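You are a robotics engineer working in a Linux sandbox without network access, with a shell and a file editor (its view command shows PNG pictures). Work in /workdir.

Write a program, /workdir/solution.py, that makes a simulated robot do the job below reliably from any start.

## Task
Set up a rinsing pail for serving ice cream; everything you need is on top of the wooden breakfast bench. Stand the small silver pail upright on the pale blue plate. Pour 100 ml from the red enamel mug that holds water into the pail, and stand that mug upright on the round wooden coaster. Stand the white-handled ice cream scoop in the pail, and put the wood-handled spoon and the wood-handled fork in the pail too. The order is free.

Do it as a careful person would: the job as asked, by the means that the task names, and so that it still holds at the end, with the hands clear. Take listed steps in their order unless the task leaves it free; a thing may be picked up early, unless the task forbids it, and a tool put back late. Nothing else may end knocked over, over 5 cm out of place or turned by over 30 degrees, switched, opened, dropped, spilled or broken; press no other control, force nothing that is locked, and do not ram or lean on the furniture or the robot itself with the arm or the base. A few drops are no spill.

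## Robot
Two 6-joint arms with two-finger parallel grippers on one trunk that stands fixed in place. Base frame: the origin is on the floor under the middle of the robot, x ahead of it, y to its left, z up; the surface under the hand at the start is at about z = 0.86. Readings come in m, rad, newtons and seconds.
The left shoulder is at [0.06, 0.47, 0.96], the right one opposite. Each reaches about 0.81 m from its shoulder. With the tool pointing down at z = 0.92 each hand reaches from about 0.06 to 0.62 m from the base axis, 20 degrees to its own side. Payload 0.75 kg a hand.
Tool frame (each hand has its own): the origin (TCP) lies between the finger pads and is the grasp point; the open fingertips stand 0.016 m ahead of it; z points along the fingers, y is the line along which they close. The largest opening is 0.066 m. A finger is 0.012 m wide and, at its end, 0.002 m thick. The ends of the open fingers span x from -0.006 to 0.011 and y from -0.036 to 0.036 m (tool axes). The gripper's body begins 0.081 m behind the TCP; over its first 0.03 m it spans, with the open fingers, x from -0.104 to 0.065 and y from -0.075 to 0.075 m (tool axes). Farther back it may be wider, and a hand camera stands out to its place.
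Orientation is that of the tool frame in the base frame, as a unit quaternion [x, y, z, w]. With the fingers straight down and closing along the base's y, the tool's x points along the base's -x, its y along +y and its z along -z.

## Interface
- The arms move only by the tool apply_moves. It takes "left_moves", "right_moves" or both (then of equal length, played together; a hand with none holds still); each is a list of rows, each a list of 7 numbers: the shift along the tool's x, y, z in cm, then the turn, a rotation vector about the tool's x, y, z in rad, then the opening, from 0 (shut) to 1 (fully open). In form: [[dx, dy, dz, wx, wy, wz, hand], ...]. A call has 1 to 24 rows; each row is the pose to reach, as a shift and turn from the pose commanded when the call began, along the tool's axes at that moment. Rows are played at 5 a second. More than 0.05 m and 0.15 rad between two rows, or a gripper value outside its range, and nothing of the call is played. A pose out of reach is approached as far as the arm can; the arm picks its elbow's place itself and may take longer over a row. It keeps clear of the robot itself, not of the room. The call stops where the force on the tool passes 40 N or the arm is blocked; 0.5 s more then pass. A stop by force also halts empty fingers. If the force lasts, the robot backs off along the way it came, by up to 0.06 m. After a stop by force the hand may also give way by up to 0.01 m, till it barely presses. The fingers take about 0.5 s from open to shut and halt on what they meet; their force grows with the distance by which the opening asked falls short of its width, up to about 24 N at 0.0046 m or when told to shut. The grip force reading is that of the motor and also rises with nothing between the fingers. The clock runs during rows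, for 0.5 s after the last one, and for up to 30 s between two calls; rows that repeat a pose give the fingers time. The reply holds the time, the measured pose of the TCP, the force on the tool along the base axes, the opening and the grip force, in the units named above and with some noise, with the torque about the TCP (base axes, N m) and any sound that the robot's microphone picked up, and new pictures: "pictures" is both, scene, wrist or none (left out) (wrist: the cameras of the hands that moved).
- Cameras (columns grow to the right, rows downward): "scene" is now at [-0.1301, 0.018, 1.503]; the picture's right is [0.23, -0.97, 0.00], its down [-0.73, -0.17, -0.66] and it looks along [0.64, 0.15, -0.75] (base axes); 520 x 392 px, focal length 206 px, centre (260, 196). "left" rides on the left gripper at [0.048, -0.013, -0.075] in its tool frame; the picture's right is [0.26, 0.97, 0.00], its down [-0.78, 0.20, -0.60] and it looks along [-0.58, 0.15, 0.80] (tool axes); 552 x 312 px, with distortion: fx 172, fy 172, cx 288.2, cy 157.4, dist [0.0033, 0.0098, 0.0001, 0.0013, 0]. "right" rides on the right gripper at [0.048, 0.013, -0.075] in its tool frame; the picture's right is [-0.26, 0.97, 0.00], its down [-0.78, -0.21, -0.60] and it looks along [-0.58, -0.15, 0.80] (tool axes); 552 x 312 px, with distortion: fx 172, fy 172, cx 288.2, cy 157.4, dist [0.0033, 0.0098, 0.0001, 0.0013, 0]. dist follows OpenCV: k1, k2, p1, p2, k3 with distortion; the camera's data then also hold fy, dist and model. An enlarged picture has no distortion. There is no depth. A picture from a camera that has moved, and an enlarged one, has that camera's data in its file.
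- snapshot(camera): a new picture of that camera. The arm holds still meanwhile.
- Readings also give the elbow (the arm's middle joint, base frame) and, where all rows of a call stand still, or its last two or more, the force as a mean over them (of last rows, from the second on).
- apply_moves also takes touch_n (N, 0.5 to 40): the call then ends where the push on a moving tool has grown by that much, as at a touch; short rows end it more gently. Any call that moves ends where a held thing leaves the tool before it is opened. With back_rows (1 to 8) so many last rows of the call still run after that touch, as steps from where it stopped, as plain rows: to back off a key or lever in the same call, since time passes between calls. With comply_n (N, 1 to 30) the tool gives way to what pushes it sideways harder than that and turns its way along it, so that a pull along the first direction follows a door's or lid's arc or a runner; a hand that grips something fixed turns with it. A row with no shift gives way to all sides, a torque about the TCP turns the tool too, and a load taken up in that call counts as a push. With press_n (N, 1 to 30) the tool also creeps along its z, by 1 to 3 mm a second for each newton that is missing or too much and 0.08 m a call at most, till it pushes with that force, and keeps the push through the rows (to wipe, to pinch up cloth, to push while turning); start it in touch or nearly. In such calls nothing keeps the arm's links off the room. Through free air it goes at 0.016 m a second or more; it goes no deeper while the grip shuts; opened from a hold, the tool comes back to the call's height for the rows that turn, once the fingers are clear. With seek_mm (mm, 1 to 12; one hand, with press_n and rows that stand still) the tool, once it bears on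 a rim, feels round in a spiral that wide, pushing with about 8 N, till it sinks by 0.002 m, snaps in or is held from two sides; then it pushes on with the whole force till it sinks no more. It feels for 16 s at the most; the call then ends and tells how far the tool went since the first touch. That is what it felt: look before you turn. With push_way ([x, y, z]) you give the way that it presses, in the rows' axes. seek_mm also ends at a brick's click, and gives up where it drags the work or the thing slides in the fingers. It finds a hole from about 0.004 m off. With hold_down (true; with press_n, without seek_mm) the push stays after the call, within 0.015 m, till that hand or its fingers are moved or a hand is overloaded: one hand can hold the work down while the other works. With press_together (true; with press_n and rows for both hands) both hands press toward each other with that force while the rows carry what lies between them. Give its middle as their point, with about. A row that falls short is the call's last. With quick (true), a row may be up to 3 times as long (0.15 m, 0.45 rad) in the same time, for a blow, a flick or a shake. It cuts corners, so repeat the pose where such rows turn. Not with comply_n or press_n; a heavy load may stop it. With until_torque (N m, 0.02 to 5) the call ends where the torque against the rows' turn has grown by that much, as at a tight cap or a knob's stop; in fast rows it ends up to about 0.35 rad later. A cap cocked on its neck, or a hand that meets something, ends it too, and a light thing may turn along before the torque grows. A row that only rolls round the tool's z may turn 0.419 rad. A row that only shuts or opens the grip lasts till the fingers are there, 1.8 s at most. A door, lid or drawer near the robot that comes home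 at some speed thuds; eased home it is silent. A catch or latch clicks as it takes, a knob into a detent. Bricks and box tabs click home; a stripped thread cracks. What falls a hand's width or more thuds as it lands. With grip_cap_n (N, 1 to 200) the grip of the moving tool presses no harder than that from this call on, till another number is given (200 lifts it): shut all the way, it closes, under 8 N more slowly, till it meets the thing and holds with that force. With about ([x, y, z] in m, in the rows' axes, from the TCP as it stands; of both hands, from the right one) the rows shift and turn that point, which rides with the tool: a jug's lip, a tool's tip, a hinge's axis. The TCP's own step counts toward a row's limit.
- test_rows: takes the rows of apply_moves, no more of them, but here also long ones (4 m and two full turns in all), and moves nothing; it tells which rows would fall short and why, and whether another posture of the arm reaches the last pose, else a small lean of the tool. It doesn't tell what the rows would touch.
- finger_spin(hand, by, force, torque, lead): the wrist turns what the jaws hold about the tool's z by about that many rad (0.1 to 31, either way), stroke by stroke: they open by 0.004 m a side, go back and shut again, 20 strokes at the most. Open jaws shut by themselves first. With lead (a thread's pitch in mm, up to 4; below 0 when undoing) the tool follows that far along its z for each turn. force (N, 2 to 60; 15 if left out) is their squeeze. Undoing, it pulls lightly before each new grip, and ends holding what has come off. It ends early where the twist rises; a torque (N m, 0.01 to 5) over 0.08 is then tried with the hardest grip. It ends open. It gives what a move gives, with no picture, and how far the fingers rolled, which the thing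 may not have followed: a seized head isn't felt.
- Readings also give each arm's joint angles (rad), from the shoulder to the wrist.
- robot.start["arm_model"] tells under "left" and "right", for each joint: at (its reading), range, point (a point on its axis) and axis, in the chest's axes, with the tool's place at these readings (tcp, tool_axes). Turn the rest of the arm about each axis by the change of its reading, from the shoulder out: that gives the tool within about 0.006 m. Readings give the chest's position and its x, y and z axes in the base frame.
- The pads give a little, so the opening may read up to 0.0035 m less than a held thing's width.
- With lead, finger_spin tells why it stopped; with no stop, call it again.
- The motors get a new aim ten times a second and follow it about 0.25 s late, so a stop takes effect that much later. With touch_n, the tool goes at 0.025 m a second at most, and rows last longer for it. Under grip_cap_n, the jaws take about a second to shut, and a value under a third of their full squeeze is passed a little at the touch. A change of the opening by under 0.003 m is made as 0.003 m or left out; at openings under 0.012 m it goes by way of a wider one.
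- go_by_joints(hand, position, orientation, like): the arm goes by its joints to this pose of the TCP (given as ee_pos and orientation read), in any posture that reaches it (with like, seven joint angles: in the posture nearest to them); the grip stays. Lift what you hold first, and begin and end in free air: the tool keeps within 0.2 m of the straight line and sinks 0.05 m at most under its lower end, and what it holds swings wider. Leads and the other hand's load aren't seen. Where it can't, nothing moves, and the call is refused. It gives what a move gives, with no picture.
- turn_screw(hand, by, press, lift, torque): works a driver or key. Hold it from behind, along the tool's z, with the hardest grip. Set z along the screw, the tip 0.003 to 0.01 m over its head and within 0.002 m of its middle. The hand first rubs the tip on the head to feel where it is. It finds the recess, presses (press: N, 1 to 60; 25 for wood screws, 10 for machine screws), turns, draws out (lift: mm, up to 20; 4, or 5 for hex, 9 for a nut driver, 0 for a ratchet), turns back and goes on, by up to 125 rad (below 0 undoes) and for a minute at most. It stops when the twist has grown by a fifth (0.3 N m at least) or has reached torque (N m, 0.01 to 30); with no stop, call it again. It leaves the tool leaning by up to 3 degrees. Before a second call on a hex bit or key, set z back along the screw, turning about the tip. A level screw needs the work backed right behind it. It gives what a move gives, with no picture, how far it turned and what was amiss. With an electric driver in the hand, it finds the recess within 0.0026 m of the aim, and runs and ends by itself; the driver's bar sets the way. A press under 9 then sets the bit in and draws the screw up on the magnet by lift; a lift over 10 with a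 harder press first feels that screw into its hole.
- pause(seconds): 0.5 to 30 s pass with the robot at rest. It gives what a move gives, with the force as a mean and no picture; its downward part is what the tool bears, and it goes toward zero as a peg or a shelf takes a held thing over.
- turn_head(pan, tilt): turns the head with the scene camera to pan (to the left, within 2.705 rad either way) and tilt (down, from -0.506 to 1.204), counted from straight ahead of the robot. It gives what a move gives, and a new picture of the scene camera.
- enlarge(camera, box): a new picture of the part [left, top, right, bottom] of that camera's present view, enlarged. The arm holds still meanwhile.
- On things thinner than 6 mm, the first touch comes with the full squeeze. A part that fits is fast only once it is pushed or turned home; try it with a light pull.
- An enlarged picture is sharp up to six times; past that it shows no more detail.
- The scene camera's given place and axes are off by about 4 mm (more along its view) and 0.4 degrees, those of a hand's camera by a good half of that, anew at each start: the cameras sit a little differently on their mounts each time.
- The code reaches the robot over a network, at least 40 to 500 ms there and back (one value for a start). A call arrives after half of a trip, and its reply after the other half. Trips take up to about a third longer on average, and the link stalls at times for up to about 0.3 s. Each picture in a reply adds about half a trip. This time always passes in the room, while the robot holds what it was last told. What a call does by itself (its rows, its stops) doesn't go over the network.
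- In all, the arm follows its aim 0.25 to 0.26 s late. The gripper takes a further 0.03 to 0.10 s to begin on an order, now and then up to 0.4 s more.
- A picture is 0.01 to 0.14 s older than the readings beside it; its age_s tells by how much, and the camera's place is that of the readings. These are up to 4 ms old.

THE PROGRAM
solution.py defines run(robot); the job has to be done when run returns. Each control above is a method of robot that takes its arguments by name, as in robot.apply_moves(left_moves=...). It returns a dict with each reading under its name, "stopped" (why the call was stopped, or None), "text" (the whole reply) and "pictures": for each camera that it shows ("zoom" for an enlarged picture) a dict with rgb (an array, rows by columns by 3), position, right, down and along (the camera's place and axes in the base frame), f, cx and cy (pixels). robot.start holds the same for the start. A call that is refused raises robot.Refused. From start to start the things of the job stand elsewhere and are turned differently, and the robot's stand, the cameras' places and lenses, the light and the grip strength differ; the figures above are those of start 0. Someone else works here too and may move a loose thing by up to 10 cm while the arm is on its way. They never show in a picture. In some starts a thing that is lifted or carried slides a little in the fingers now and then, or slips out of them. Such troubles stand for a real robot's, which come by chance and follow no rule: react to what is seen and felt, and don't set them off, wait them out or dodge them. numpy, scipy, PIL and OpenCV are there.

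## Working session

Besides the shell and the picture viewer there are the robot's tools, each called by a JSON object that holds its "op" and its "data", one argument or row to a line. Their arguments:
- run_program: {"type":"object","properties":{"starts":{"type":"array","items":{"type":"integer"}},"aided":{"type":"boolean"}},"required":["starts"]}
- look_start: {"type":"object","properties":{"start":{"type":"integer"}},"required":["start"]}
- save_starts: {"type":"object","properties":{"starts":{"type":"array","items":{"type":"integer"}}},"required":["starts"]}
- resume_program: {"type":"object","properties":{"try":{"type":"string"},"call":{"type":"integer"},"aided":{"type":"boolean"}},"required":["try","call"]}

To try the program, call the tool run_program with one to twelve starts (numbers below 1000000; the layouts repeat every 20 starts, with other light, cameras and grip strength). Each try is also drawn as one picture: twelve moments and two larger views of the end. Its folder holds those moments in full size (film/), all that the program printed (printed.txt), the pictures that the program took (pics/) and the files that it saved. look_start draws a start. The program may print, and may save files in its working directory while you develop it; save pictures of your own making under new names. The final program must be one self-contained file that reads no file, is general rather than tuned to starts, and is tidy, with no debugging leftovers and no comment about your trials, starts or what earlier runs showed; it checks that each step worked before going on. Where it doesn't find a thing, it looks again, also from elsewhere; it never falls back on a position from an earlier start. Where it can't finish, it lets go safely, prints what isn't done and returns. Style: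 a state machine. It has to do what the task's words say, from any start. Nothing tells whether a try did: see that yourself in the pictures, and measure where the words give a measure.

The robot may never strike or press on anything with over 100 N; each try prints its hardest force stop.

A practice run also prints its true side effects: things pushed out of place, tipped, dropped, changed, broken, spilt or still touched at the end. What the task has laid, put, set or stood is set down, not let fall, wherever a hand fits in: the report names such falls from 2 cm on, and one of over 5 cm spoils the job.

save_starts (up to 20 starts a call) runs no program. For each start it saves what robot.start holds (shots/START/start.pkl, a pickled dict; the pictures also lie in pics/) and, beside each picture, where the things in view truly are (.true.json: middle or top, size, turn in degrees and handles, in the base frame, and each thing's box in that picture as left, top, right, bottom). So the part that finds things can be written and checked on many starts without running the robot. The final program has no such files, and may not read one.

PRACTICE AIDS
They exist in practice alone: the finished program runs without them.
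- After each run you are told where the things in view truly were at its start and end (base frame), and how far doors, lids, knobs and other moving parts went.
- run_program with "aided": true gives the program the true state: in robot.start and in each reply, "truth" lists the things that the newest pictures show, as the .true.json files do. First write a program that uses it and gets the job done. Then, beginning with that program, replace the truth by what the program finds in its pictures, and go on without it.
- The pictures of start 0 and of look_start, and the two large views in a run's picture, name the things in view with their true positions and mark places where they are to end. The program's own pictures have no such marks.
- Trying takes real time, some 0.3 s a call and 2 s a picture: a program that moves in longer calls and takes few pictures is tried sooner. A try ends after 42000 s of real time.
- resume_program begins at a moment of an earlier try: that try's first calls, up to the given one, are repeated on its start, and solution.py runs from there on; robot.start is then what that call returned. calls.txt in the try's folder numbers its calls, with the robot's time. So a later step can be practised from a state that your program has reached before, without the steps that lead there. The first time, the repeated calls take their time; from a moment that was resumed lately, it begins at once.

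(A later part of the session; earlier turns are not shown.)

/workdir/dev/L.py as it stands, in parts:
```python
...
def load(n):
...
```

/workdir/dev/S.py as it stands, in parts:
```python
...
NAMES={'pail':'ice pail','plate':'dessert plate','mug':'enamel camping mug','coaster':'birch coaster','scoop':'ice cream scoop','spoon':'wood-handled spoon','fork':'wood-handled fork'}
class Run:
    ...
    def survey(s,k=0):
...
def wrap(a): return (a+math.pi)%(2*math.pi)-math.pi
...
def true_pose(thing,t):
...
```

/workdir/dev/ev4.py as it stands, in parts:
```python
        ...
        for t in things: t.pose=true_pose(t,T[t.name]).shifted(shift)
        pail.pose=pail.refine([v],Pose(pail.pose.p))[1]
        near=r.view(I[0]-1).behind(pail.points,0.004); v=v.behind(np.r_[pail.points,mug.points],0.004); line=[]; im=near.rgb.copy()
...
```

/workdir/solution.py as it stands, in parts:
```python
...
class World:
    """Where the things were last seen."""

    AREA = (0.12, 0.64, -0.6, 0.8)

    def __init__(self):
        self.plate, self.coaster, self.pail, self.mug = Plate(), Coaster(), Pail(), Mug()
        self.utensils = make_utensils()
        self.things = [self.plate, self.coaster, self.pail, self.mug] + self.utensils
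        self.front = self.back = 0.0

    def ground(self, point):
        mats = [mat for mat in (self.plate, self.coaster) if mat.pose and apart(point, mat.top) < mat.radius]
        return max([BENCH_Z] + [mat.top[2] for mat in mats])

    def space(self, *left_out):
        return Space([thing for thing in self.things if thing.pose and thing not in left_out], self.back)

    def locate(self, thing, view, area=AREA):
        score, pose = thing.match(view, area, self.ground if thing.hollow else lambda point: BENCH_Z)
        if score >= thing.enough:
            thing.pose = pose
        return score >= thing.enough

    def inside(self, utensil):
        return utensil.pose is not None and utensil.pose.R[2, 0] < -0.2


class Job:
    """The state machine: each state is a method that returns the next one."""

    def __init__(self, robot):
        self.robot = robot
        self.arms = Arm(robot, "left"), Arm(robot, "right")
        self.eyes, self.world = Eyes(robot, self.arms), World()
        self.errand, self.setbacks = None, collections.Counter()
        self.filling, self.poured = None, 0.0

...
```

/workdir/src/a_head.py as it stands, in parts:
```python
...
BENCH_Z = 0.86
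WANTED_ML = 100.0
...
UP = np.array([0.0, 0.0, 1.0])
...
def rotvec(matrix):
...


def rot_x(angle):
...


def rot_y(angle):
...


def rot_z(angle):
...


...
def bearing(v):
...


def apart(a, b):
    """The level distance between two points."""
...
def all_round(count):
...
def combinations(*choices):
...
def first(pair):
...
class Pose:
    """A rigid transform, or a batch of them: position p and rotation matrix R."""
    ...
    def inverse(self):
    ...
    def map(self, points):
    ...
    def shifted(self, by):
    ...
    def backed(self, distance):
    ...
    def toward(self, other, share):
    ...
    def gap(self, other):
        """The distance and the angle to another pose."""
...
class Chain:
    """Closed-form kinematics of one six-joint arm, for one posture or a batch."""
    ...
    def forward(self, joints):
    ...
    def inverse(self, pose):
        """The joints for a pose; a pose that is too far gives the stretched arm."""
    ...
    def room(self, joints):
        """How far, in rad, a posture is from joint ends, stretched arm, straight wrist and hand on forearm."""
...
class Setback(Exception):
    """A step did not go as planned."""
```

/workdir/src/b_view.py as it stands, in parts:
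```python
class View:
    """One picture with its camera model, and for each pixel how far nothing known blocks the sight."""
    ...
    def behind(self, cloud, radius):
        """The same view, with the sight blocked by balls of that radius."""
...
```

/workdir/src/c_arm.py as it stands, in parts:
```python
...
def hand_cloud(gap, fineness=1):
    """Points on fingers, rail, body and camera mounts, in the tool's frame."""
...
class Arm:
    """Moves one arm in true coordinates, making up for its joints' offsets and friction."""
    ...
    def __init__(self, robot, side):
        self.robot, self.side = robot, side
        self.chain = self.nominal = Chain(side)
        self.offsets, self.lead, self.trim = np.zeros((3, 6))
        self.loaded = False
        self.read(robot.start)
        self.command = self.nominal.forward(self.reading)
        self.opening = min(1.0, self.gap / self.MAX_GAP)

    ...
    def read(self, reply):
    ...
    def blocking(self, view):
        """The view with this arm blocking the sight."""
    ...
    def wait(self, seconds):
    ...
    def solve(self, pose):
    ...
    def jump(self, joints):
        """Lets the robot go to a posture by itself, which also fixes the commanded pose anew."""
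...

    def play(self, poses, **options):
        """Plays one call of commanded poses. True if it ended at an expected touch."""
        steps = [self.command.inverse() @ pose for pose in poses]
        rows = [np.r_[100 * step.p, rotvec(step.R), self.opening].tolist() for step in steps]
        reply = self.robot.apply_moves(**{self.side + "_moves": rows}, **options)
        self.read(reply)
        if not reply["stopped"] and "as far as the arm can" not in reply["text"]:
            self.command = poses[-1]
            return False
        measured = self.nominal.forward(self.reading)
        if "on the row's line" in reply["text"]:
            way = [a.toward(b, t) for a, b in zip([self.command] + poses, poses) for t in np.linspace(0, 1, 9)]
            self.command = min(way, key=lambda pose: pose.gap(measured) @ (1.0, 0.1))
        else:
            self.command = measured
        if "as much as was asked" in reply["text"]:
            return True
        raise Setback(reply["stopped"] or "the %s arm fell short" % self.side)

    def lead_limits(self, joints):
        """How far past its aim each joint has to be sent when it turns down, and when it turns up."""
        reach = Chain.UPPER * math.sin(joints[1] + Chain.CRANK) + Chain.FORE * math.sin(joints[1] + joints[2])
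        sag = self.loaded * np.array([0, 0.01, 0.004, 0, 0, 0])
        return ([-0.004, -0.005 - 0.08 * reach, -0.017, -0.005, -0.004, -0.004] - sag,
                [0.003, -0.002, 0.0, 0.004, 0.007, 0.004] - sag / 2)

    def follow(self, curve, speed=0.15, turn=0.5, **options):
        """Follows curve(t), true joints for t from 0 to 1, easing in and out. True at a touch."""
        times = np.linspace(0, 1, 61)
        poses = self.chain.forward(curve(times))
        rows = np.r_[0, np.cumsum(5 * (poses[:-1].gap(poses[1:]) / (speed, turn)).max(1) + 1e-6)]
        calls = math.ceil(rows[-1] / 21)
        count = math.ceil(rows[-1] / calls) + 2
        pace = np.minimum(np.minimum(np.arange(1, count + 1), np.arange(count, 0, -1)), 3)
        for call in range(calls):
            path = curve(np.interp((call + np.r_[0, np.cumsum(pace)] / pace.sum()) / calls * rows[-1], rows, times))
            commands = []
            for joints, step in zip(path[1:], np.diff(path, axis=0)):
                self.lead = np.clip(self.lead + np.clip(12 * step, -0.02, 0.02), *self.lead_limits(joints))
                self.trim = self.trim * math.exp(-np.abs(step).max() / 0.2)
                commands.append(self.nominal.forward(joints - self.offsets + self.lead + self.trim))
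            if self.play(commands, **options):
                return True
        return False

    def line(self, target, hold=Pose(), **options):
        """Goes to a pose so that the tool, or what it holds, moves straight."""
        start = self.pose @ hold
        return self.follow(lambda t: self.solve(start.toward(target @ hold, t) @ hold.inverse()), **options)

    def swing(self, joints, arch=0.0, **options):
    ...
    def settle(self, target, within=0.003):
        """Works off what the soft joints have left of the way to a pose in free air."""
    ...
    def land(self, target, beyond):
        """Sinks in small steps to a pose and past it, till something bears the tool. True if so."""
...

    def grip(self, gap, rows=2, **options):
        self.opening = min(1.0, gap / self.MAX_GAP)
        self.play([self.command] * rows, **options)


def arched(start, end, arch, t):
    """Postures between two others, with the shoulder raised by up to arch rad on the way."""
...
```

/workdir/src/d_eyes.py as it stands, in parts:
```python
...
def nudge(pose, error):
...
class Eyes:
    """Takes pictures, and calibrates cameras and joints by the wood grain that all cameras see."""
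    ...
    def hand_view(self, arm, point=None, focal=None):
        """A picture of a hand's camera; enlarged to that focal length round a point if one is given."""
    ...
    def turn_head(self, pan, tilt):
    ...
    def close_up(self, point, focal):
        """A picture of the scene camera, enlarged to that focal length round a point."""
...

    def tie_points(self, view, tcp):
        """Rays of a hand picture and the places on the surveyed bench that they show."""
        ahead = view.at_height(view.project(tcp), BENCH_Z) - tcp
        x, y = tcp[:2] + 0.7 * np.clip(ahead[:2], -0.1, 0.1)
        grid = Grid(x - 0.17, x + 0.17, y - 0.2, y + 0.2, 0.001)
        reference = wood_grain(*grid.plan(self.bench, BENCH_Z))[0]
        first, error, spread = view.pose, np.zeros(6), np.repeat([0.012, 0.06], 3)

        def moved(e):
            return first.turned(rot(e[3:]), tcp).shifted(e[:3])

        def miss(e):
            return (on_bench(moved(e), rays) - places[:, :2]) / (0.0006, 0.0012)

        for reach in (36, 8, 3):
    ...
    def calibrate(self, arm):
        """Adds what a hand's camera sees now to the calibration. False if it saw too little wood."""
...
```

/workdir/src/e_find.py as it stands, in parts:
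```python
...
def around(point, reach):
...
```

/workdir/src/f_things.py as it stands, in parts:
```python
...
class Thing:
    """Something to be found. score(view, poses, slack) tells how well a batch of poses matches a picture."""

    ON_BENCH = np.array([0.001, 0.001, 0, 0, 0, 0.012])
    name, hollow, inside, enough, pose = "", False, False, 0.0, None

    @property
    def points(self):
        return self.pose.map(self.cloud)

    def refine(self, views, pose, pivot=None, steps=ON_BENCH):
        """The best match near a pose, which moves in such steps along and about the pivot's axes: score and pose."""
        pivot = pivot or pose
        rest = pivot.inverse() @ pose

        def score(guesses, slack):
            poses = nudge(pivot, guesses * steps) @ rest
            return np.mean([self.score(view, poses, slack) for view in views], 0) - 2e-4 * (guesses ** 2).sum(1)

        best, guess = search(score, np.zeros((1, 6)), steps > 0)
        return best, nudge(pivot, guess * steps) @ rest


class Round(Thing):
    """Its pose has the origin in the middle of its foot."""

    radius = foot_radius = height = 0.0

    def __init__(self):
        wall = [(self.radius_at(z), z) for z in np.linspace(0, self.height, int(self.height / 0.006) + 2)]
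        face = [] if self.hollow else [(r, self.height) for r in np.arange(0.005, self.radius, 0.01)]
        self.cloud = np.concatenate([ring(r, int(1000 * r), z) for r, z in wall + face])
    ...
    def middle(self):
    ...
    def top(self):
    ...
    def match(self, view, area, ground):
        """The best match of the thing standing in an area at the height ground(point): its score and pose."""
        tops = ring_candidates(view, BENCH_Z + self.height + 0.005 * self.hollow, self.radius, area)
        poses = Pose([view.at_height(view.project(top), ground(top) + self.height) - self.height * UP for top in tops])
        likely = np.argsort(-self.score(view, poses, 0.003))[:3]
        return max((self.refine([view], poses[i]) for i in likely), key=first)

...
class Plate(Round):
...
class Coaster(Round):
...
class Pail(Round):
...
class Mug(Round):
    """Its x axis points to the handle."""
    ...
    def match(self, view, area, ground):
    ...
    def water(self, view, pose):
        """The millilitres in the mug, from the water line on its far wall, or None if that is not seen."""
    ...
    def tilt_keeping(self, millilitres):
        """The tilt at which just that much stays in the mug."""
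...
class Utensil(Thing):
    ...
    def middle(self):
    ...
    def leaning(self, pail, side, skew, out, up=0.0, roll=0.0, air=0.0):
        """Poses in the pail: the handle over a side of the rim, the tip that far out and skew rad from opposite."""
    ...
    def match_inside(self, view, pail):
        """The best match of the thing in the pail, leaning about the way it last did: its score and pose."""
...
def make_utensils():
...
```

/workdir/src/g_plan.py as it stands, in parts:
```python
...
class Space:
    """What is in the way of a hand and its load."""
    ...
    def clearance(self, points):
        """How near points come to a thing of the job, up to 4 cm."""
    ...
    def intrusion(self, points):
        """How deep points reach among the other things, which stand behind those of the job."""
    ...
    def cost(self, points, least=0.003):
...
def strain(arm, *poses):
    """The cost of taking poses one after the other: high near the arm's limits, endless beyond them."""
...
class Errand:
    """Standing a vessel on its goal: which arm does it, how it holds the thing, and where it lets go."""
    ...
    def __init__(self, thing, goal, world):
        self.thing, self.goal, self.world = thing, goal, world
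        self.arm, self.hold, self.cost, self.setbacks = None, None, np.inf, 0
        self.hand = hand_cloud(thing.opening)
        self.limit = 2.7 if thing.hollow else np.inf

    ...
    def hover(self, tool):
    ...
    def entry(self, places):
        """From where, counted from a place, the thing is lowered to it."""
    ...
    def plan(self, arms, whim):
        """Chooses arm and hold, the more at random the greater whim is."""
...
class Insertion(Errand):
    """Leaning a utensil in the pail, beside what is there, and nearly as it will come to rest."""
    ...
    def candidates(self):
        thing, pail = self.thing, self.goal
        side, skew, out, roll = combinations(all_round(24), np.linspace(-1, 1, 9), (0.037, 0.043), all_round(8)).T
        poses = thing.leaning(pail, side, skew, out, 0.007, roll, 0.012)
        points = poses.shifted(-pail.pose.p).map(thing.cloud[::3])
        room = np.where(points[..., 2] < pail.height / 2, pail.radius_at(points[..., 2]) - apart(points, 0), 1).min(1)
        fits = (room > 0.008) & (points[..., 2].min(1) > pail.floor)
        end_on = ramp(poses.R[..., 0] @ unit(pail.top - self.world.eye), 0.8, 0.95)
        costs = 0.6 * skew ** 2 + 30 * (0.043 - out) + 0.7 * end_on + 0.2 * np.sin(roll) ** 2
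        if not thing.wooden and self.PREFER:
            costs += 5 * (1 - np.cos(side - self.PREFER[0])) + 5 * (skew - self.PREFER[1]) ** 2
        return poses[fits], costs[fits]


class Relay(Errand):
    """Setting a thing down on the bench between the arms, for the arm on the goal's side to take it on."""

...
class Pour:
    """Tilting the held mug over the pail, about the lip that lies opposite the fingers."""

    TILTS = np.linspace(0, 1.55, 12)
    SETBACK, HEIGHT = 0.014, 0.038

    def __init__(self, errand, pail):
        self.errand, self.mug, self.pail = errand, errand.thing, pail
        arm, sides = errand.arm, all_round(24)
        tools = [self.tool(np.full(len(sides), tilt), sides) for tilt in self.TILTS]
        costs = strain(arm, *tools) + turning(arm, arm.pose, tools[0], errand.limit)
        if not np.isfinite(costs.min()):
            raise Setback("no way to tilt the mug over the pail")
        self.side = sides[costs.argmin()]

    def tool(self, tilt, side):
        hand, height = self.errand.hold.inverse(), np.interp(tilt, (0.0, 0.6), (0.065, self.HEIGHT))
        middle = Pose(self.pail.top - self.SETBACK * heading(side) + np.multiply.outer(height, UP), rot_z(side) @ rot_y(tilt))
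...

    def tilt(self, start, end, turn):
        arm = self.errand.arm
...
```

```bash
cd /workdir && python3 - <<'E'
p='src/g_plan.py'; s=open(p).read()
s=s.replace('''        return poses[fits], costs[fits]
''','''        return poses[fits], costs[fits]

    def obstacles(self):
        return self.world.space(self.thing, self.goal, self.world.plate)
''')
open(p,'w').write(s)

p='src/c_arm.py'; s=open(p).read()
a=s.index('    def play('); b=s.index('    def lead_limits')
s=s[:a]+'''    def play(self, poses):
        """Plays one call of commanded poses, and checks that it ran through and that the grip still holds."""
        steps = [self.command.inverse() @ pose for pose in poses]
        rows = [np.r_[100 * step.p, rotvec(step.R), self.opening].tolist() for step in steps]
        reply = self.robot.apply_moves(**{self.side + "_moves": rows})
        self.read(reply)
        if reply["stopped"] or "as far as the arm can" in reply["text"]:
            measured = self.nominal.forward(self.reading)
            way = [a.toward(b, t) for a, b in zip([self.command] + poses, poses) for t in np.linspace(0, 1, 9)]
            on_way = min(way, key=lambda pose: pose.gap(measured) @ (1.0, 0.1))
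            self.command = on_way if "on the row's line" in reply["text"] else measured
            raise Setback(reply["stopped"] or "the %s arm fell short" % self.side)
        self.command = poses[-1]
        if self.gap < self.least_gap:
            raise Setback("the %s hand is losing its hold" % self.side)

'''+s[b:]
s=s.replace('self.loaded = False','self.loaded, self.least_gap = False, -1.0')
s=s.replace('''turn=0.5, **options):
        """Follows curve(t), true joints for t from 0 to 1, easing in and out. True at a touch."""''','''turn=0.5):
        """Follows curve(t), true joints for t from 0 to 1, easing in and out."""''')
s=s.replace('''            if self.play(commands, **options):
                return True
        return False
''','''            self.play(commands)
''')
s=s.replace('        return self.follow(','        self.follow(')
s=s.replace('def grip(self, gap, rows=2, **options):','def grip(self, gap, rows=2):').replace('[self.command] * rows, **options)','[self.command] * rows)')
open(p,'w').write(s)

p='src/d_eyes.py'; s=open(p).read()
s=s.replace('''    def tie_points(''','''    def unblocked(self, view):
        """The view without what the arms hide."""
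        return self.arms[0].blocking(self.arms[1].blocking(view))

    def lookouts(self, arm, point):
        """Tool poses from which the hand's camera looks steeply down on a point."""
        start = self.robot.start
        tool = Pose(start[arm.side + "_ee_pos"], Rotation.from_quat(start[arm.side + "_orientation"]).as_matrix())
        side, tilt, roll = combinations(all_round(12), (0.2, 0.4, 0.6), all_round(12)).T
        camera = Pose(point, rot_z(side) @ rot_y(math.pi - tilt) @ rot_z(roll)) @ Pose(-0.32 * UP, rot_x(-0.45))
        return camera @ View(start["pictures"][arm.side]).pose.inverse() @ tool

    def tie_points(''')
s=s.replace('first, error, spread = view.pose','given, error, spread = view.pose').replace('return first.turned','return given.turned')
open(p,'w').write(s)
E
cat > src/h_job.py <<'E'


# ---------------------------------------------------------------- the job

class World:
    """Where the things were last seen."""

    AREA = (0.12, 0.64, -0.6, 0.8)

    def __init__(self):
        self.mats = self.plate, self.coaster = [Plate(), Coaster()]
        self.vessels = self.pail, self.mug = [Pail(), Mug()]
        self.utensils = make_utensils()
        self.things = self.mats + self.vessels + self.utensils
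        self.front, self.back, self.eye = np.inf, 0.0, None

    def ground(self, point):
        return max([BENCH_Z] + [mat.top[2] for mat in self.mats if mat.pose and apart(point, mat.top) < mat.radius])

    def space(self, *left_out):
        return Space([thing for thing in self.things if thing.pose and thing not in left_out], self.back)

    def hidden_by(self, things, view):
        clouds = [thing.points for thing in things if thing.pose]
        return view.behind(np.concatenate(clouds), 0.004) if clouds else view

    def locate(self, thing, view, area=AREA):
        """Looks for a thing in a picture and notes where it is. False if it is not there."""
        rivals = self.vessels + (self.utensils if thing in self.utensils else [])
        view = self.hidden_by([other for other in rivals if other is not thing], view)
        found = False
        if thing.inside:
            score, pose = thing.match_inside(view, self.pail)
            found = score > 0.3
            thing.pose = pose if found else thing.pose
            view = self.hidden_by([thing] * bool(found), view)
        elif thing in self.mats and thing.pose:
            found = any(vessel.pose and apart(vessel.top, thing.top) < thing.radius for vessel in self.vessels)
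        score, pose = thing.match(view, area, self.ground if thing.hollow else lambda point: BENCH_Z)
        if score >= thing.enough and not (found and apart(pose.p, thing.pose.p) < 0.009):
            thing.pose, found = pose, True
        return found

    def note_extent(self):
        """The job's things show how far the bench comes forward, and the other things stand behind them."""
        known = [thing for thing in self.things if thing.pose and not thing.inside]
        self.front = min([self.front] + [thing.middle[0] for thing in known])
        self.back = max([self.back] + [thing.points[:, 0].max() + 0.015 for thing in known])

    def done(self, thing, goal):
        if thing.hollow and thing.pose and goal.pose:
            return apart(thing.top, goal.top) < 0.3 * goal.radius
        return thing.inside


class Job:
    """The state machine: each state is a method that returns the next one."""

    MOST_ATTEMPTS, MOST_SETBACKS = 7, 30

    def __init__(self, robot):
        self.robot = robot
        self.arms = Arm(robot, "left"), Arm(robot, "right")
        self.eyes, self.world = Eyes(robot, self.arms), World()
        world = self.world
        self.steps = [(world.pail, world.plate), (world.mug, world.coaster)] + [(u, world.pail) for u in world.utensils]
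        self.errand, self.missing = None, list(world.things)
        self.attempts, self.setbacks = collections.Counter(), 0
        self.filling, self.surplus, self.poured = None, None, False

    def run(self):
        state = self.prepare
        while state:
            try:
                state = state()
            except (Setback, self.robot.Refused) as trouble:
                print("Setback in %s: %s" % (state.__name__, trouble))
                state = self.recover

    # States

    def prepare(self):
        """Calibrates cameras and arms."""
        for arm in self.arms:
            arm.jump(arm.PARK)
        self.eyes.turn_head(*self.eyes.HEAD)
        self.eyes.bench = self.eyes.survey()
        self.world.eye = self.eyes.bench.pose.p
        for arm in self.arms:
            usable = 0
            for posture in self.eyes.POSTURES:
                arm.swing(posture)
                usable += self.eyes.calibrate(arm)
            arm.jump(arm.PARK)
            if not usable:
                raise Setback("the %s camera could not be calibrated" % arm.side)
        return self.inspect

    def inspect(self):
        """Finds all things anew, which also shows whether the last step has worked."""
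        self.errand, self.missing = None, self.world.things
        for _ in range(2):
            if self.missing:
                self.eyes.bench = view = self.eyes.survey()
                self.missing = [thing for thing in self.missing if not self.world.locate(thing, view)]
        self.world.note_extent()
        return self.search if self.missing else self.choose

    def search(self):
        """Looks for missing things through the hands' cameras."""
        world = self.world
        spots = [thing.middle for thing in self.missing if thing.pose]
        for spot in spots + [np.array([0.36, y, BENCH_Z]) for y in (0.5, 0.2, -0.05, -0.3)]:
            if any(self.attempts[thing] < self.MOST_ATTEMPTS for thing in self.missing):
                arm = min(self.arms, key=lambda each: apart(each.chain.shoulder, spot))
                tools = self.eyes.lookouts(arm, spot)
                self.travel(arm, tools[np.argmin(strain(arm, tools) + world.space().cost(tools.map(hand_cloud(arm.gap))))])
                view = self.eyes.unblocked(self.eyes.hand_view(arm))
                self.missing = [thing for thing in self.missing if not world.locate(thing, view, around(spot, 0.2))]
                self.park(arm)
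        self.attempts.update(3 * self.missing)
        return self.choose

    def choose(self):
        """Plans the first open step that can be done."""
        world = self.world
        for thing, goal in self.open_steps():
            if thing in self.missing or goal in self.missing or self.attempts[thing] >= self.MOST_ATTEMPTS:
                continue
            whim = 0.25 * self.attempts[thing]
            errand = (Errand if thing.hollow else Insertion)(thing, goal, world).plan(self.arms, whim)
            if errand.cost > (3.6 + whim if thing.middle[1] * goal.top[1] < 0 else 99):
                errand = Relay(thing, goal, world).plan(self.arms, whim)
            if np.isfinite(errand.cost):
                self.errand = errand
                self.attempts[thing] += 1
                return self.measure if thing is world.mug and self.surplus is None else self.approach
        return self.finish

    def measure(self):
        """Reads the water level in the standing mug."""
        mug = self.world.mug
        view = self.eyes.close_up(mug.top, 2400)
        self.filling = mug.water(view, mug.refine(view, mug.pose)[1])
        return self.approach

    def approach(self):
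        """Brings the open hand over the thing and then round it, looking each time whether it is still there."""
        errand = self.errand
        arm, thing = errand.arm, errand.thing
        arm.opening = thing.opening / arm.MAX_GAP
        self.travel(arm, errand.hover(errand.grasp))
        self.eyes.calibrate(arm)
        self.confirm(arm, thing)
        near = errand.hover(errand.grasp).toward(errand.grasp, 0.4 if thing.height > 0.015 else 0.65)
        arm.line(near, speed=0.06)
        arm.settle(near)
        self.confirm(arm, thing)
        if thing.height > 0.015:
            arm.line(errand.grasp, speed=0.04)
        else:
            arm.line(errand.grasp.shifted(0.006 * UP), speed=0.04)
            arm.land(errand.grasp, 0.013)
        if not thing.hollow:
            self.confirm(arm, thing)
        return self.take

    def take(self):
        """Shuts the fingers and lifts the thing."""
        errand = self.errand
        arm, thing, grasp = errand.arm, errand.thing, errand.grasp
        arm.grip(thing.wall + 0.009)
        arm.grip(0, 3)
        if not 0.7 * thing.wall < arm.gap < thing.wall + 0.007:
            raise Setback("the fingers have missed the %s" % thing.name)
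        squeeze = grasp.R[:, 1] * (grasp.R[:, 1] @ (arm.pose.p - grasp.p))
        errand.hold = arm.pose.inverse() @ thing.pose.shifted(squeeze)
        errand.held, arm.loaded, arm.least_gap = True, thing.hollow, 0.7 * thing.wall
        arm.line(arm.pose.shifted(0.025 * UP), speed=0.05)
        if not thing.hollow:
            arm.line(arm.pose.shifted(0.03 * UP), speed=0.07)
        return self.pour if self.pour_is_due() else self.carry

    def pour(self):
        """Tilts the mug until only the surplus stays in it, and checks what is left."""
        arm, mug = self.errand.arm, self.world.mug
        pour = Pour(self.errand, self.world.pail)
        self.bear(pour.tool(0.0, pour.side))
        if self.has_moved(self.world.pail):
            return self.pour
        content = self.filling or self.gauge()
        if content is None:
            raise Setback("the water level cannot be seen")
        if self.surplus is None:
            self.surplus = content - WANTED_ML
        aim = self.surplus
        for _ in range(2):
            pour.run(mug.tilt_keeping(content) - 0.1, mug.tilt_keeping(aim))
            content = self.gauge() or 0.0
            self.poured = content < self.surplus + 30
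            if self.poured:
                break
            aim -= 0.6 * (content - self.surplus)
        return self.carry

    def carry(self):
        """Takes the thing to its goal and lowers it there."""
        errand = self.errand
        release = errand.release()
        self.bear(release.shifted(errand.entry(release @ errand.hold)))
        if self.has_moved(errand.goal):
            return self.carry
        if isinstance(errand, Insertion):
            self.insert(release)
        else:
            self.set_down(release)
        return self.let_go

    def put_back(self):
        """Returns the thing to where it was taken from."""
        self.bear(self.errand.grasp.shifted(0.03 * UP))
        self.set_down(self.errand.grasp)
        return self.let_go

    def let_go(self):
        """Opens the hand and takes the arm out of the way."""
        errand = self.errand
        arm, thing = errand.arm, errand.thing
        errand.held, arm.loaded, arm.least_gap = False, False, -1.0
        if not arm.opening:
            arm.grip(thing.wall + 0.009)
        arm.grip(thing.opening)
        ways_out = [arm.pose.backed(0.05), arm.pose.shifted(0.04 * UP), arm.pose]
        arm.line(max(ways_out, key=lambda pose: min(0, arm.chain.room(arm.chain.inverse(pose)))), speed=0.06)
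        self.park(arm)
        return self.inspect

    def recover(self):
        """Decides how to go on after a setback."""
        errand = self.errand
        self.setbacks += 1 if errand else 5
        if errand is None:
            return self.finish if self.setbacks > self.MOST_SETBACKS else self.choose if self.world.back else self.prepare
        errand.setbacks += 1
        arm = errand.arm
        if not errand.held or arm.gap < 0.0012 or errand.setbacks > 6:
            return self.let_go if self.setbacks <= self.MOST_SETBACKS or errand.held else self.finish
        if arm.gap < arm.least_gap:
            arm.least_gap = 0.0012
            if not errand.thing.hollow:
                return self.put_back
            errand.hold = errand.hold.shifted(0.022 * UP)
        elif errand.setbacks < 2 and self.pour_is_due():
            return self.pour
        return self.carry if errand.setbacks < 4 else self.put_back

    def finish(self):
        """Tells what is not done."""
        undone = ["the %s is not %s the %s" % (thing.name, "on" if thing.hollow else "in", goal.name)
                  for thing, goal in self.steps if not self.world.done(thing, goal)]
        undone += ["the %s cannot be seen" % thing.name for thing in self.missing]
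        undone += [] if self.poured else ["the water is not poured"]
        print("Not done: %s." % "; ".join(undone) if undone else "The rinsing pail is set up.")

    # Checks and motions that the states share

    def open_steps(self):
        return [(thing, goal) for thing, goal in self.steps
                if not self.world.done(thing, goal) or thing is self.world.mug and not self.poured]

    def pour_is_due(self):
        return self.errand.thing is self.world.mug and not self.poured and self.world.pail not in self.missing

    def confirm(self, arm, thing):
        """Makes sure through the hand's camera that a thing is where it was."""
        score, pose = thing.refine(arm.blocking(self.eyes.hand_view(arm)), thing.pose)
        grasp = self.errand.grasp.p
        if score < 0.42 * thing.enough or apart(pose.map(thing.pose.inverse().map(grasp)), grasp) > 0.012:
            raise Setback("the %s has been moved" % thing.name)

    def has_moved(self, goal):
        before = goal.top
        self.world.locate(goal, self.eyes.unblocked(self.eyes.close_up(goal.middle, 800)), around(before, 0.12))
        return apart(goal.top, before) > 0.009

    def gauge(self):
        """The millilitres in the held mug, roughly, or None."""
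        arm, mug = self.errand.arm, self.world.mug
        arm.wait(1.0)
        view = arm.blocking(self.eyes.hand_view(arm))
        return mug.water(view, mug.refine(view, arm.pose @ self.errand.hold, mug.IN_HAND)[1])

    def travel(self, arm, target, load=np.zeros((0, 3)), left_out=None):
        """Swings an arm to a pose, in an arch high enough to clear what stands on the bench."""
        space, start, end = self.world.space(left_out), arm.joints, arm.solve(target)
        cloud, times = np.r_[hand_cloud(arm.gap), load], np.linspace(0, 1, 40)

        def shortfall(arch):
            points = arm.chain.forward(arched(start, end, arch, times)).map(cloud)
            free = np.minimum(space.clearance(points), points[..., 2].min(1) - BENCH_Z)
            free -= space.intrusion(points + (0.03, 0, -0.06))
            wanted = np.minimum(0.03, np.minimum(free[0] + 0.2 * times, free[-1] + 0.2 * (1 - times)) - 0.004)
            return max(0, (wanted - free).max()) + 0.002 * arch

        arm.swing(end, min(np.arange(0, 0.8, 0.1), key=shortfall))

    def park(self, arm):
        self.travel(arm, arm.chain.forward(arm.PARK + (0.1, 0, 0, 0, 0, 0)))
        arm.jump(arm.PARK)

    def bear(self, target):
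        """Brings the loaded tool to a pose; a vessel stays upright and goes just over what is in its way."""
        arm, thing, hold = self.errand.arm, self.errand.thing, self.errand.hold
        if thing.hollow:
            space, start, end = self.world.space(thing), arm.pose @ hold, target @ hold
            for z in max(start.p[2], end.p[2]) + np.arange(0, 0.16, 0.005):
                lifted, arrived = (pose.shifted((z - pose.p[2]) * UP) for pose in (start, end))
                if space.clearance(lifted.toward(arrived, np.linspace(0, 1, 20)).map(thing.cloud)).min() > 0.018:
                    break
            arm.line(lifted @ hold.inverse(), hold, speed=0.07)
            arm.line(arrived @ hold.inverse(), hold, speed=0.08, turn=0.4)
            arm.line(target, speed=0.06)
        else:
            self.travel(arm, target, hold.map(thing.cloud), thing)
        arm.settle(target)

    def set_down(self, release):
        arm, thing = self.errand.arm, self.errand.thing
        arm.line(release.shifted(0.012 * UP), speed=0.04)
        arm.land(release, 0.03)
        thing.pose = release @ self.errand.hold

    def insert(self, release):
        arm, thing = self.errand.arm, self.errand.thing
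        above = arm.pose
        try:
            arm.line(release, speed=0.045)
            if arm.pose.p[2] > release.p[2] + 0.009:
                raise Setback("the %s has met something in the pail" % thing.name)
        except Setback:
            if arm.gap > arm.least_gap:
                arm.line(above, speed=0.06)
            else:
                thing.pose = release @ self.errand.hold
            raise
        thing.pose = release @ self.errand.hold
E
python3 - <<'E'
p='/workdir/src/f_things.py'; s=open(p).read()
a=s.index('    def refine('); b=s.index('class Round')
s=s[:a]+'''    def refine(self, view, pose, steps=ON_BENCH):
        """The best match near a pose, which moves in such steps along and about its axes: its score and pose."""
        def score(guesses, slack):
            return self.score(view, nudge(pose, guesses * steps), slack) - 2e-4 * (guesses ** 2).sum(1)

        best, guess = search(score, np.zeros((1, 6)), steps > 0)
        return best, nudge(pose, guess * steps)


'''+s[b:]
s=s.replace('self.refine([view], poses[i])','self.refine(view, poses[i])')
s=s.replace('''0, 0, 0, 0.012])
''','''0, 0, 0, 0.012])
    IN_HAND = np.array([0.001, 0.001, 0.001, 0, 0, 0])
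''')
open(p,'w').write(s)
p='/workdir/src/g_plan.py'; s=open(p).read()
s=s.replace('self.arm, self.hold, self.cost, self.setbacks = None, None, np.inf, 0','self.arm, self.hold, self.cost = None, None, np.inf\n        self.held, self.setbacks = False, 0')
a=s.index('    def tilt(self, start')
s=s[:a]+'''    def run(self, brim, last):
        """Tilts until the water is at the brim, then briskly on so that it does not dribble, and back."""
        arm = self.errand.arm
        for start, end, turn in ((0, brim, 0.3), (brim, last, 0.35), (last, 0, 0.4)):
            arm.follow(lambda t: arm.solve(self.tool(start + t * (end - start), self.side)), turn=turn)
            if end == last:
                arm.wait(2)
'''
s=s.replace('np.linspace(0, 1.55, 12)','np.linspace(0, 1.58, 12)')
open(p,'w').write(s)
E
sed -i 's/refine(\[v\]/refine(v/g' dev/ev[24].py
cat > dev/pl1.py <<'E'
# offline planning over all layouts
exec(open('/workdir/dev/S.py').read())
class FA:
    def __init__(s,side): s.side=side; s.chain=Chain(side)
ARMS=[FA('left'),FA('right')]
def world_of(k):
    T={o['name']:o for o in json.load(open('/workdir/shots/%d/pics/000_scene.true.json'%k))['things']}
    w=World(); w.eye=np.array([-.13,.018,1.5])
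    for t in w.things: t.pose=true_pose(t,T[NAMES[t.name]])
    w.note_extent(); return w
def finish(e):
    e.arm.pose=e.grasp; return e.release()@e.hold
def stance(w,t,p):
    tip=p.map([t.length,0,0])-w.pail.pose.p; s=np.linspace(0,.1,101); pts=p.map(np.outer(s,[1,0,0]))-w.pail.pose.p
    side=bearing(pts[np.abs(apart(pts,0)-.0675).argmin()]); return side,wrap(bearing(-tip)-side),apart(tip,0)
def utensils(w,out,limit=3.6):
    tot=[]
    for t in w.utensils:
        e=Insertion(t,w.pail,w).plan(ARMS,0); pre=''; c0=e.cost
        if e.cost>limit and t.wooden:
            r=Relay(t,w.pail,w).plan(ARMS,0); pre='(%.1f) R%.1f '%(e.cost,r.cost)
            if r.cost<99: t.pose=finish(r); e=Insertion(t,w.pail,w).plan(ARMS,0)
        tot.append((min(c0,5),min(e.cost,6)))
        if e.cost>99: out.append(t.name+pre+' NONE'); continue
        p=finish(e); side,skew,o=stance(w,t,p)
        cl=e.obstacles().clearance(np.concatenate([p.shifted(x*e.entry(p)).map(t.cloud) for x in np.linspace(0,1,25)]))
        hc=w.space(t).clearance((p@e.hold.inverse()).map(e.hand))
        out.append('%s %s%s %.1f s%d k%.1f r%d c%d h%d'%(t.name[:3],pre,e.arm.side[0],e.cost,np.degrees(side)%360,skew,np.degrees(np.arctan2(p.R[2,1],p.R[2,2])),1000*cl,1000*hc))
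        t.pose=t.leaning(w.pail,side,skew,0.047)
    return tot
if __name__=='__main__' and len(sys.argv)>1:
  for k in range(int(sys.argv[1]),int(sys.argv[2])):
    t0=time.time(); w=world_of(k); out=[]
    for t,g in((w.pail,w.plate),(w.mug,w.coaster)):
        e=Errand(t,g,w).plan(ARMS,0); out.append('%s %.1f'%(e.arm.side[0],e.cost)); t.pose=finish(e)
    utensils(w,out)
    print(k,' | '.join(out),'%.0fs'%(time.time()-t0),flush=True)
E
python3 dev/pl1.py 0 10 > /tmp/e1.txt 2>&1 & python3 dev/pl1.py 10 20 > /tmp/e2.txt 2>&1; wait; cat /tmp/e1.txt /tmp/e2.txt
```

```text
0 l 1.5 | l 1.5 | sco l 2.3 s0 k-0.0 r0 c40 h13 | for (4.0) R2.5 l 4.0 s164 k-1.0 r-135 c10 h33 | spo (7.5) R2.3 l 7.4 s224 k0.8 r0 c2 h13 15s
1 l 1.5 | l 1.5 | sco l 1.8 s299 k0.0 r0 c40 h15 | for (3.8) R2.1 l 3.7 s119 k-1.0 r45 c11 h16 | spo (8.2) R2.0 l 7.7 s165 k-1.0 r135 c2 h15 14s
2 l 1.5 | l 1.5 | sco l 1.9 s299 k0.0 r0 c40 h15 | for (5.0) R1.7 l 3.6 s119 k-1.0 r45 c11 h16 | spo (9.3) R1.7 l 8.2 s75 k1.0 r89 c2 h6 13s
3 r 1.5 | l 1.5 | sco l 2.0 s284 k0.0 r0 c40 h13 | for (3.7) R2.6 l 3.6 s104 k-1.0 r45 c11 h32 | spo (8.3) R2.4 l 7.9 s150 k-1.0 r134 c2 h9 14s
4 l 1.5 | l 1.5 | sco l 2.0 s0 k-0.0 r0 c40 h13 | for (4.0) R2.2 r 4.2 s164 k-1.0 r45 c10 h14 | spo (7.3) R2.0 l 6.7 s209 k0.5 r-45 c3 h9 15s
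5 l 1.5 | l 1.5 | sco l 1.9 s284 k0.0 r0 c40 h13 | for (5.6) R2.1 l 4.1 s104 k-1.0 r45 c11 h14 | spoon(8.3) R2.3  NONE 12s
6 l 1.5 | l 1.5 | sco l 1.8 s254 k0.3 r0 c40 h18 | for (5.6) R2.1 l 3.6 s74 k0.8 r89 c13 h22 | spo (inf) R2.1 l 5.5 s104 k-1.0 r89 c5 h12 13s
7 l 1.5 | l 1.5 | sco l 2.1 s269 k0.0 r0 c40 h13 | for (6.6) R2.2 l 3.6 s89 k-1.0 r45 c11 h19 | spo (6.4) R2.0 l 11.3 s299 k-0.7 r-90 c1 h6 12s
8 l 1.5 | l 1.5 | sco l 2.1 s255 k-0.0 r0 c40 h13 | for (inf) R2.0 l 3.6 s74 k-1.0 r44 c11 h19 | spo (9.9) R1.8 l 8.6 s30 k1.0 r90 c2 h6 12s
9 l 1.5 | l 1.5 | sco l 1.9 s299 k0.0 r0 c40 h17 | for (4.4) R2.5 l 3.3 s119 k-1.0 r44 c11 h33 | spo (4.9) R1.8 l 4.9 s90 k1.0 r-90 c9 h17 13s
10 l 1.5 | l 1.5 | sco l 1.9 s269 k0.0 r0 c40 h13 | for (6.6) R2.3 l 3.4 s89 k-1.0 r44 c11 h32 | spo (8.2) R2.3 l 7.7 s135 k-1.0 r135 c2 h14 13s
11 r 1.6 | l 1.5 | sco l 1.9 s284 k0.0 r0 c40 h13 | for (3.9) R2.7 r 4.1 s134 k-1.0 r89 c10 h20 | spo (9.2) R2.5 l 5.4 s89 k1.0 r89 c9 h6 14s
12 r 1.6 | l 1.4 | sco l 1.9 s284 k0.0 r0 c40 h13 | for (3.9) R3.2 r 4.4 s134 k-1.0 r90 c10 h24 | spo (8.9) R2.3 l 4.8 s90 k1.0 r89 c14 h6 14s
13 l 1.5 | l 1.5 | sco l 1.9 s345 k-0.0 r0 c40 h13 | for (3.8) R2.2 r 3.9 s164 k-1.0 r45 c11 h19 | spo (7.9) R2.3 l 5.3 s135 k1.0 r-90 c9 h12 15s
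14 r 1.5 | l 1.4 | sco l 3.2 s0 k-0.3 r0 c40 h8 | for r 3.5 s164 k-1.0 r45 c17 h19 | spo (6.0) R2.7 r 6.2 s210 k-0.8 r89 c4 h10 13s
15 l 1.5 | l 1.5 | sco l 2.1 s269 k0.0 r0 c40 h13 | for (6.6) R2.4 l 3.9 s89 k-1.0 r44 c11 h16 | spoon(8.3) R2.3  NONE 11s
16 l 1.5 | l 1.4 | sco l 1.8 s299 k0.0 r0 c40 h15 | for (3.8) R1.9 l 3.9 s119 k-1.0 r44 c11 h33 | spo (8.6) R2.0 l 8.1 s75 k1.0 r90 c2 h6 13s
17 l 1.5 | l 1.5 | sco l 1.9 s299 k0.0 r0 c40 h15 | for (4.5) R1.9 l 3.8 s119 k-1.0 r44 c11 h16 | spo (8.9) R1.7 l 8.5 s165 k-1.0 r134 c2 h14 14s
18 l 1.5 | l 1.5 | sco l 1.9 s269 k0.0 r0 c40 h13 | for (7.2) R2.6 l 3.5 s89 k-1.0 r45 c11 h32 | spo (8.2) R2.5 l 8.1 s45 k1.0 r89 c2 h6 13s
19 r 1.5 | l 1.4 | sco l 2.1 s344 k-0.0 r0 c40 h13 | for (3.9) R3.0 r 3.9 s164 k-1.0 r45 c11 h19 | spo (5.8) R2.2 l 5.4 s135 k1.0 r-90 c9 h12 14s
```

```bash
cd /workdir && cat > dev/pl2.py <<'E'
import sys; K=float(sys.argv[1]); del sys.argv[1:]
exec(open('/workdir/dev/pl1.py').read())
for side in range(0,360,30):
    Insertion.PREFER=(np.radians(side),K); rows=[]
    for k in (0,6,8):
        w=world_of(k); out=[]; w.pail.pose=Pose(w.plate.top); w.mug.pose=Pose(w.coaster.top)
        utensils(w,out,99); rows.append(' '.join(o[4:] for o in out).replace('c40 ',''))
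    print(side,K,' || '.join(rows),flush=True)
E
python3 dev/pl2.py 0.75 > /tmp/e1.txt 2>&1 & python3 dev/pl2.py -0.75 > /tmp/e2.txt 2>&1; wait; cat /tmp/e1.txt /tmp/e2.txt | sed -E 's/ r-?[0-9]+//g; s/ h[0-9]+//g'
```

```text
0 0.75 l 2.6 s0 k0.7 r 3.5 s179 k0.5 c19 r 8.0 s300 k0.7 c2 || l 2.4 s0 k0.7 r 3.6 s179 k0.5 c19 r 7.8 s300 k0.7 c2 || l 2.9 s0 k0.7 r 5.4 s164 k0.5 c12 r 5.4 s285 k0.7 c3
30 0.75 l 2.7 s30 k0.7 r 3.2 s254 k0.8 c14 r 4.7 s270 k-0.0 c6 || l 2.4 s30 k0.7 r 3.3 s254 k0.8 c14 r 4.4 s209 k0.8 c9 || l 2.8 s30 k0.7 r 4.5 s300 k0.2 c7 r 5.6 s165 k1.0 c7
60 0.75 l 2.7 s59 k0.8 r 2.9 s254 k0.8 c21 r 4.7 s270 k-0.0 c6 || l 2.4 s59 k0.8 r 2.8 s299 k0.8 c17 r 3.9 s254 k0.8 c9 || l 3.1 s45 k0.5 r 5.0 s270 k1.0 c8 r 5.4 s285 k0.2 c5
90 0.75 l 2.9 s74 k0.8 r 2.8 s269 k0.5 c18 r 5.6 s284 k-0.2 c4 || l 2.6 s90 k0.7 r 2.5 s299 k0.8 c25 r 4.0 s254 k0.8 c8 || l 2.9 s90 k0.7 r 3.4 s284 k0.8 c21 r 5.7 s240 k0.7 c5
120 0.75 l 3.1 s105 k0.7 r 2.7 s314 k0.8 c25 r 4.1 s239 k1.0 c10 || l 2.9 s120 k0.7 r 2.4 s314 k0.8 c25 r 4.7 s254 k0.5 c6 || l 3.1 s105 k0.7 r 3.3 s284 k0.8 c25 r 5.9 s299 k0.0 c6
150 0.75 l 3.5 s150 k0.5 r 2.9 s329 k0.8 c19 r 6.6 s299 k0.5 c3 || l 3.2 s164 k0.8 r 2.8 s330 k1.0 c30 r 4.7 s285 k0.7 c6 || l 3.4 s150 k0.7 r 3.5 s300 k1.0 c22 r 6.3 s254 k1.0 c4
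180 0.75 l 3.4 s179 k0.8 r 3.0 s330 k1.0 c22 r 5.1 s300 k0.7 c6 || l 2.9 s179 k0.8 r 3.0 s330 k1.0 c22 r 4.9 s300 k0.7 c6 || l 3.1 s179 k0.8 r 4.5 s330 k0.7 c13 r 8.7 s210 k-0.5 c3
210 0.75 l 3.0 s224 k0.8 r 4.8 s255 k-1.0 c16 r 8.6 s285 k-1.0 c0 || l 2.6 s224 k0.8 r 4.7 s135 k0.2 c7 r 5.7 s344 k1.0 c5 || l 2.9 s224 k0.8 (inf) R2.0 l 3.3 s75 k0.2 c13 (inf) R2.0 l 7.7 s359 k0.8 c2
240 0.75 l 2.6 s239 k0.8 r 3.6 s135 k0.2 c8 r 7.3 s299 k-1.0 c4 || l 2.2 s239 k0.8 r 3.6 s120 k0.2 c9 r 6.7 s314 k-1.0 c3 || l 2.4 s240 k0.7 (inf) R2.0 l 3.1 s74 k0.5 c18 (inf) R1.9 l 5.8 s89 k-0.2 c4
270 0.75 l 2.6 s269 k0.8 r 3.2 s135 k0.2 c11 l 6.8 s299 k-1.0 c4 || l 2.2 s270 k0.7 r 3.3 s135 k0.2 c11 r 6.2 s344 k-1.0 c4 || l 2.4 s270 k0.7 r 4.9 s150 k0.2 c9 (inf) R1.8 l 5.8 s14 k1.0 c3
300 0.75 l 2.6 s299 k0.8 r 3.0 s135 k0.2 c15 r 5.7 s344 k-1.0 c5 || l 2.2 s300 k0.7 r 3.0 s135 k0.2 c15 r 5.8 s344 k-1.0 c5 || l 2.7 s285 k0.5 r 5.2 s150 k0.2 c7 r 9.5 s329 k-1.0 c2
330 0.75 l 2.6 s330 k0.7 r 3.4 s120 k1.0 c22 r 4.3 s254 k0.8 c6 || l 2.4 s330 k0.7 r 3.5 s120 k1.0 c22 r 4.1 s254 k0.8 c6 || l 2.9 s329 k0.8 r 4.5 s165 k0.2 c15 (inf) R1.8 l 5.5 s359 k-1.0 c4
0 -0.75 l 2.6 s359 k-0.7 r 2.9 s150 k-0.5 c15 r 5.6 s135 k0.2 c5 || l 2.2 s359 k-0.7 r 2.9 s150 k-0.5 c15 r 5.5 s240 k-1.0 c6 || l 2.4 s0 k-0.8 r 3.8 s180 k-0.8 c25 r 6.0 s240 k-1.0 c7
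30 -0.75 l 2.5 s30 k-0.8 r 3.2 s164 k-1.0 c22 r 4.0 s270 k-1.0 c13 || l 2.2 s30 k-0.8 r 3.0 s165 k-0.8 c21 r 4.4 s225 k-0.8 c8 || l 2.7 s15 k-0.8 r 3.9 s180 k-0.8 c21 r 6.0 s240 k-1.0 c7
60 -0.75 l 2.5 s60 k-0.8 r 3.6 s225 k-0.8 c21 r 4.9 s285 k-1.0 c7 || l 2.2 s60 k-0.8 r 3.5 s165 k-0.5 c12 r 3.5 s269 k-1.0 c11 || l 2.6 s60 k-0.8 r 4.5 s195 k-0.8 c14 r 5.2 s270 k-1.0 c10
90 -0.75 l 2.6 s90 k-0.8 r 3.1 s285 k-0.8 c21 r 6.3 s240 k0.2 c3 || l 2.4 s90 k-0.8 r 3.1 s285 k-0.8 c21 r 6.0 s240 k0.2 c3 || l 2.5 s90 k-0.8 r 5.1 s179 k-0.2 c7 r 5.2 s314 k-1.0 c7
120 -0.75 l 2.8 s105 k-0.8 r 2.9 s285 k-0.5 c19 (inf) R2.3 l 6.0 s0 k-1.0 c3 || l 2.6 s119 k-0.7 r 2.9 s300 k-0.8 c25 r 4.6 s284 k0.0 c6 || l 2.7 s120 k-0.8 r 4.8 s315 k-0.5 c12 r 6.5 s194 k-0.7 c3
150 -0.75 l 3.3 s134 k-0.7 r 2.8 s315 k-0.8 c25 r 4.7 s299 k0.0 c6 || l 2.9 s149 k-0.7 r 3.0 s315 k-0.5 c18 r 5.4 s300 k0.2 c4 || l 3.0 s134 k-0.7 r 4.2 s314 k-0.2 c11 (inf) R1.8 l 6.7 s90 k1.0 c3
180 -0.75 l 3.4 s164 k-0.7 r 3.0 s315 k-0.8 c17 r 4.7 s299 k0.0 c6 || l 3.1 s164 k-0.7 r 3.1 s315 k-0.5 c15 r 5.1 s300 k0.2 c5 || l 3.5 s179 k-0.7 r 4.0 s315 k-0.0 c9 (inf) R1.8 l 4.8 s329 k-1.0 c7
210 -0.75 l 3.4 s210 k-0.8 r 3.4 s0 k-0.8 c17 r 4.9 s345 k-0.0 c6 || l 3.1 s210 k-0.8 r 3.5 s0 k-0.5 c15 r 5.2 s345 k0.2 c5 || l 3.6 s209 k-0.7 r 4.6 s329 k-0.2 c9 r 9.5 s165 k1.0 c1
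240 -0.75 l 3.2 s254 k-0.5 r 5.1 s224 k1.0 c9 (inf) R2.3 l 5.7 s74 k-0.2 c5 || l 2.7 s254 k-0.5 r 5.3 s224 k1.0 c9 (inf) R2.1 l 5.8 s59 k-0.2 c5 || l 2.8 s254 k-0.5 (inf) R2.0 l 2.9 s74 k-1.0 c24 (inf) R1.8 l 5.6 s45 k0.0 c5
270 -0.75 l 2.8 s269 k-0.7 r 3.7 s239 k0.8 c16 r 8.0 s194 k1.0 c0 || l 2.2 s269 k-0.7 r 4.0 s240 k1.0 c17 r 7.4 s135 k-0.8 c3 || l 2.4 s269 k-0.7 r 6.2 s239 k1.0 c16 r 9.5 s194 k1.0 c0
300 -0.75 l 2.8 s299 k-0.7 r 3.0 s269 k0.8 c16 r 6.5 s134 k-0.2 c2 || l 2.2 s299 k-0.7 r 3.0 s149 k-1.0 c22 r 5.6 s179 k-0.7 c6 || l 2.4 s299 k-0.7 r 3.9 s270 k1.0 c17 r 7.9 s150 k-0.5 c2
330 -0.75 l 2.7 s329 k-0.7 r 2.7 s150 k-0.8 c25 r 4.9 s135 k-0.0 c6 || l 2.2 s329 k-0.7 r 2.6 s150 k-0.8 c25 r 4.9 s135 k-0.0 c6 || l 2.5 s330 k-0.8 r 3.5 s299 k0.8 c16 r 7.2 s195 k-0.5 c3
```

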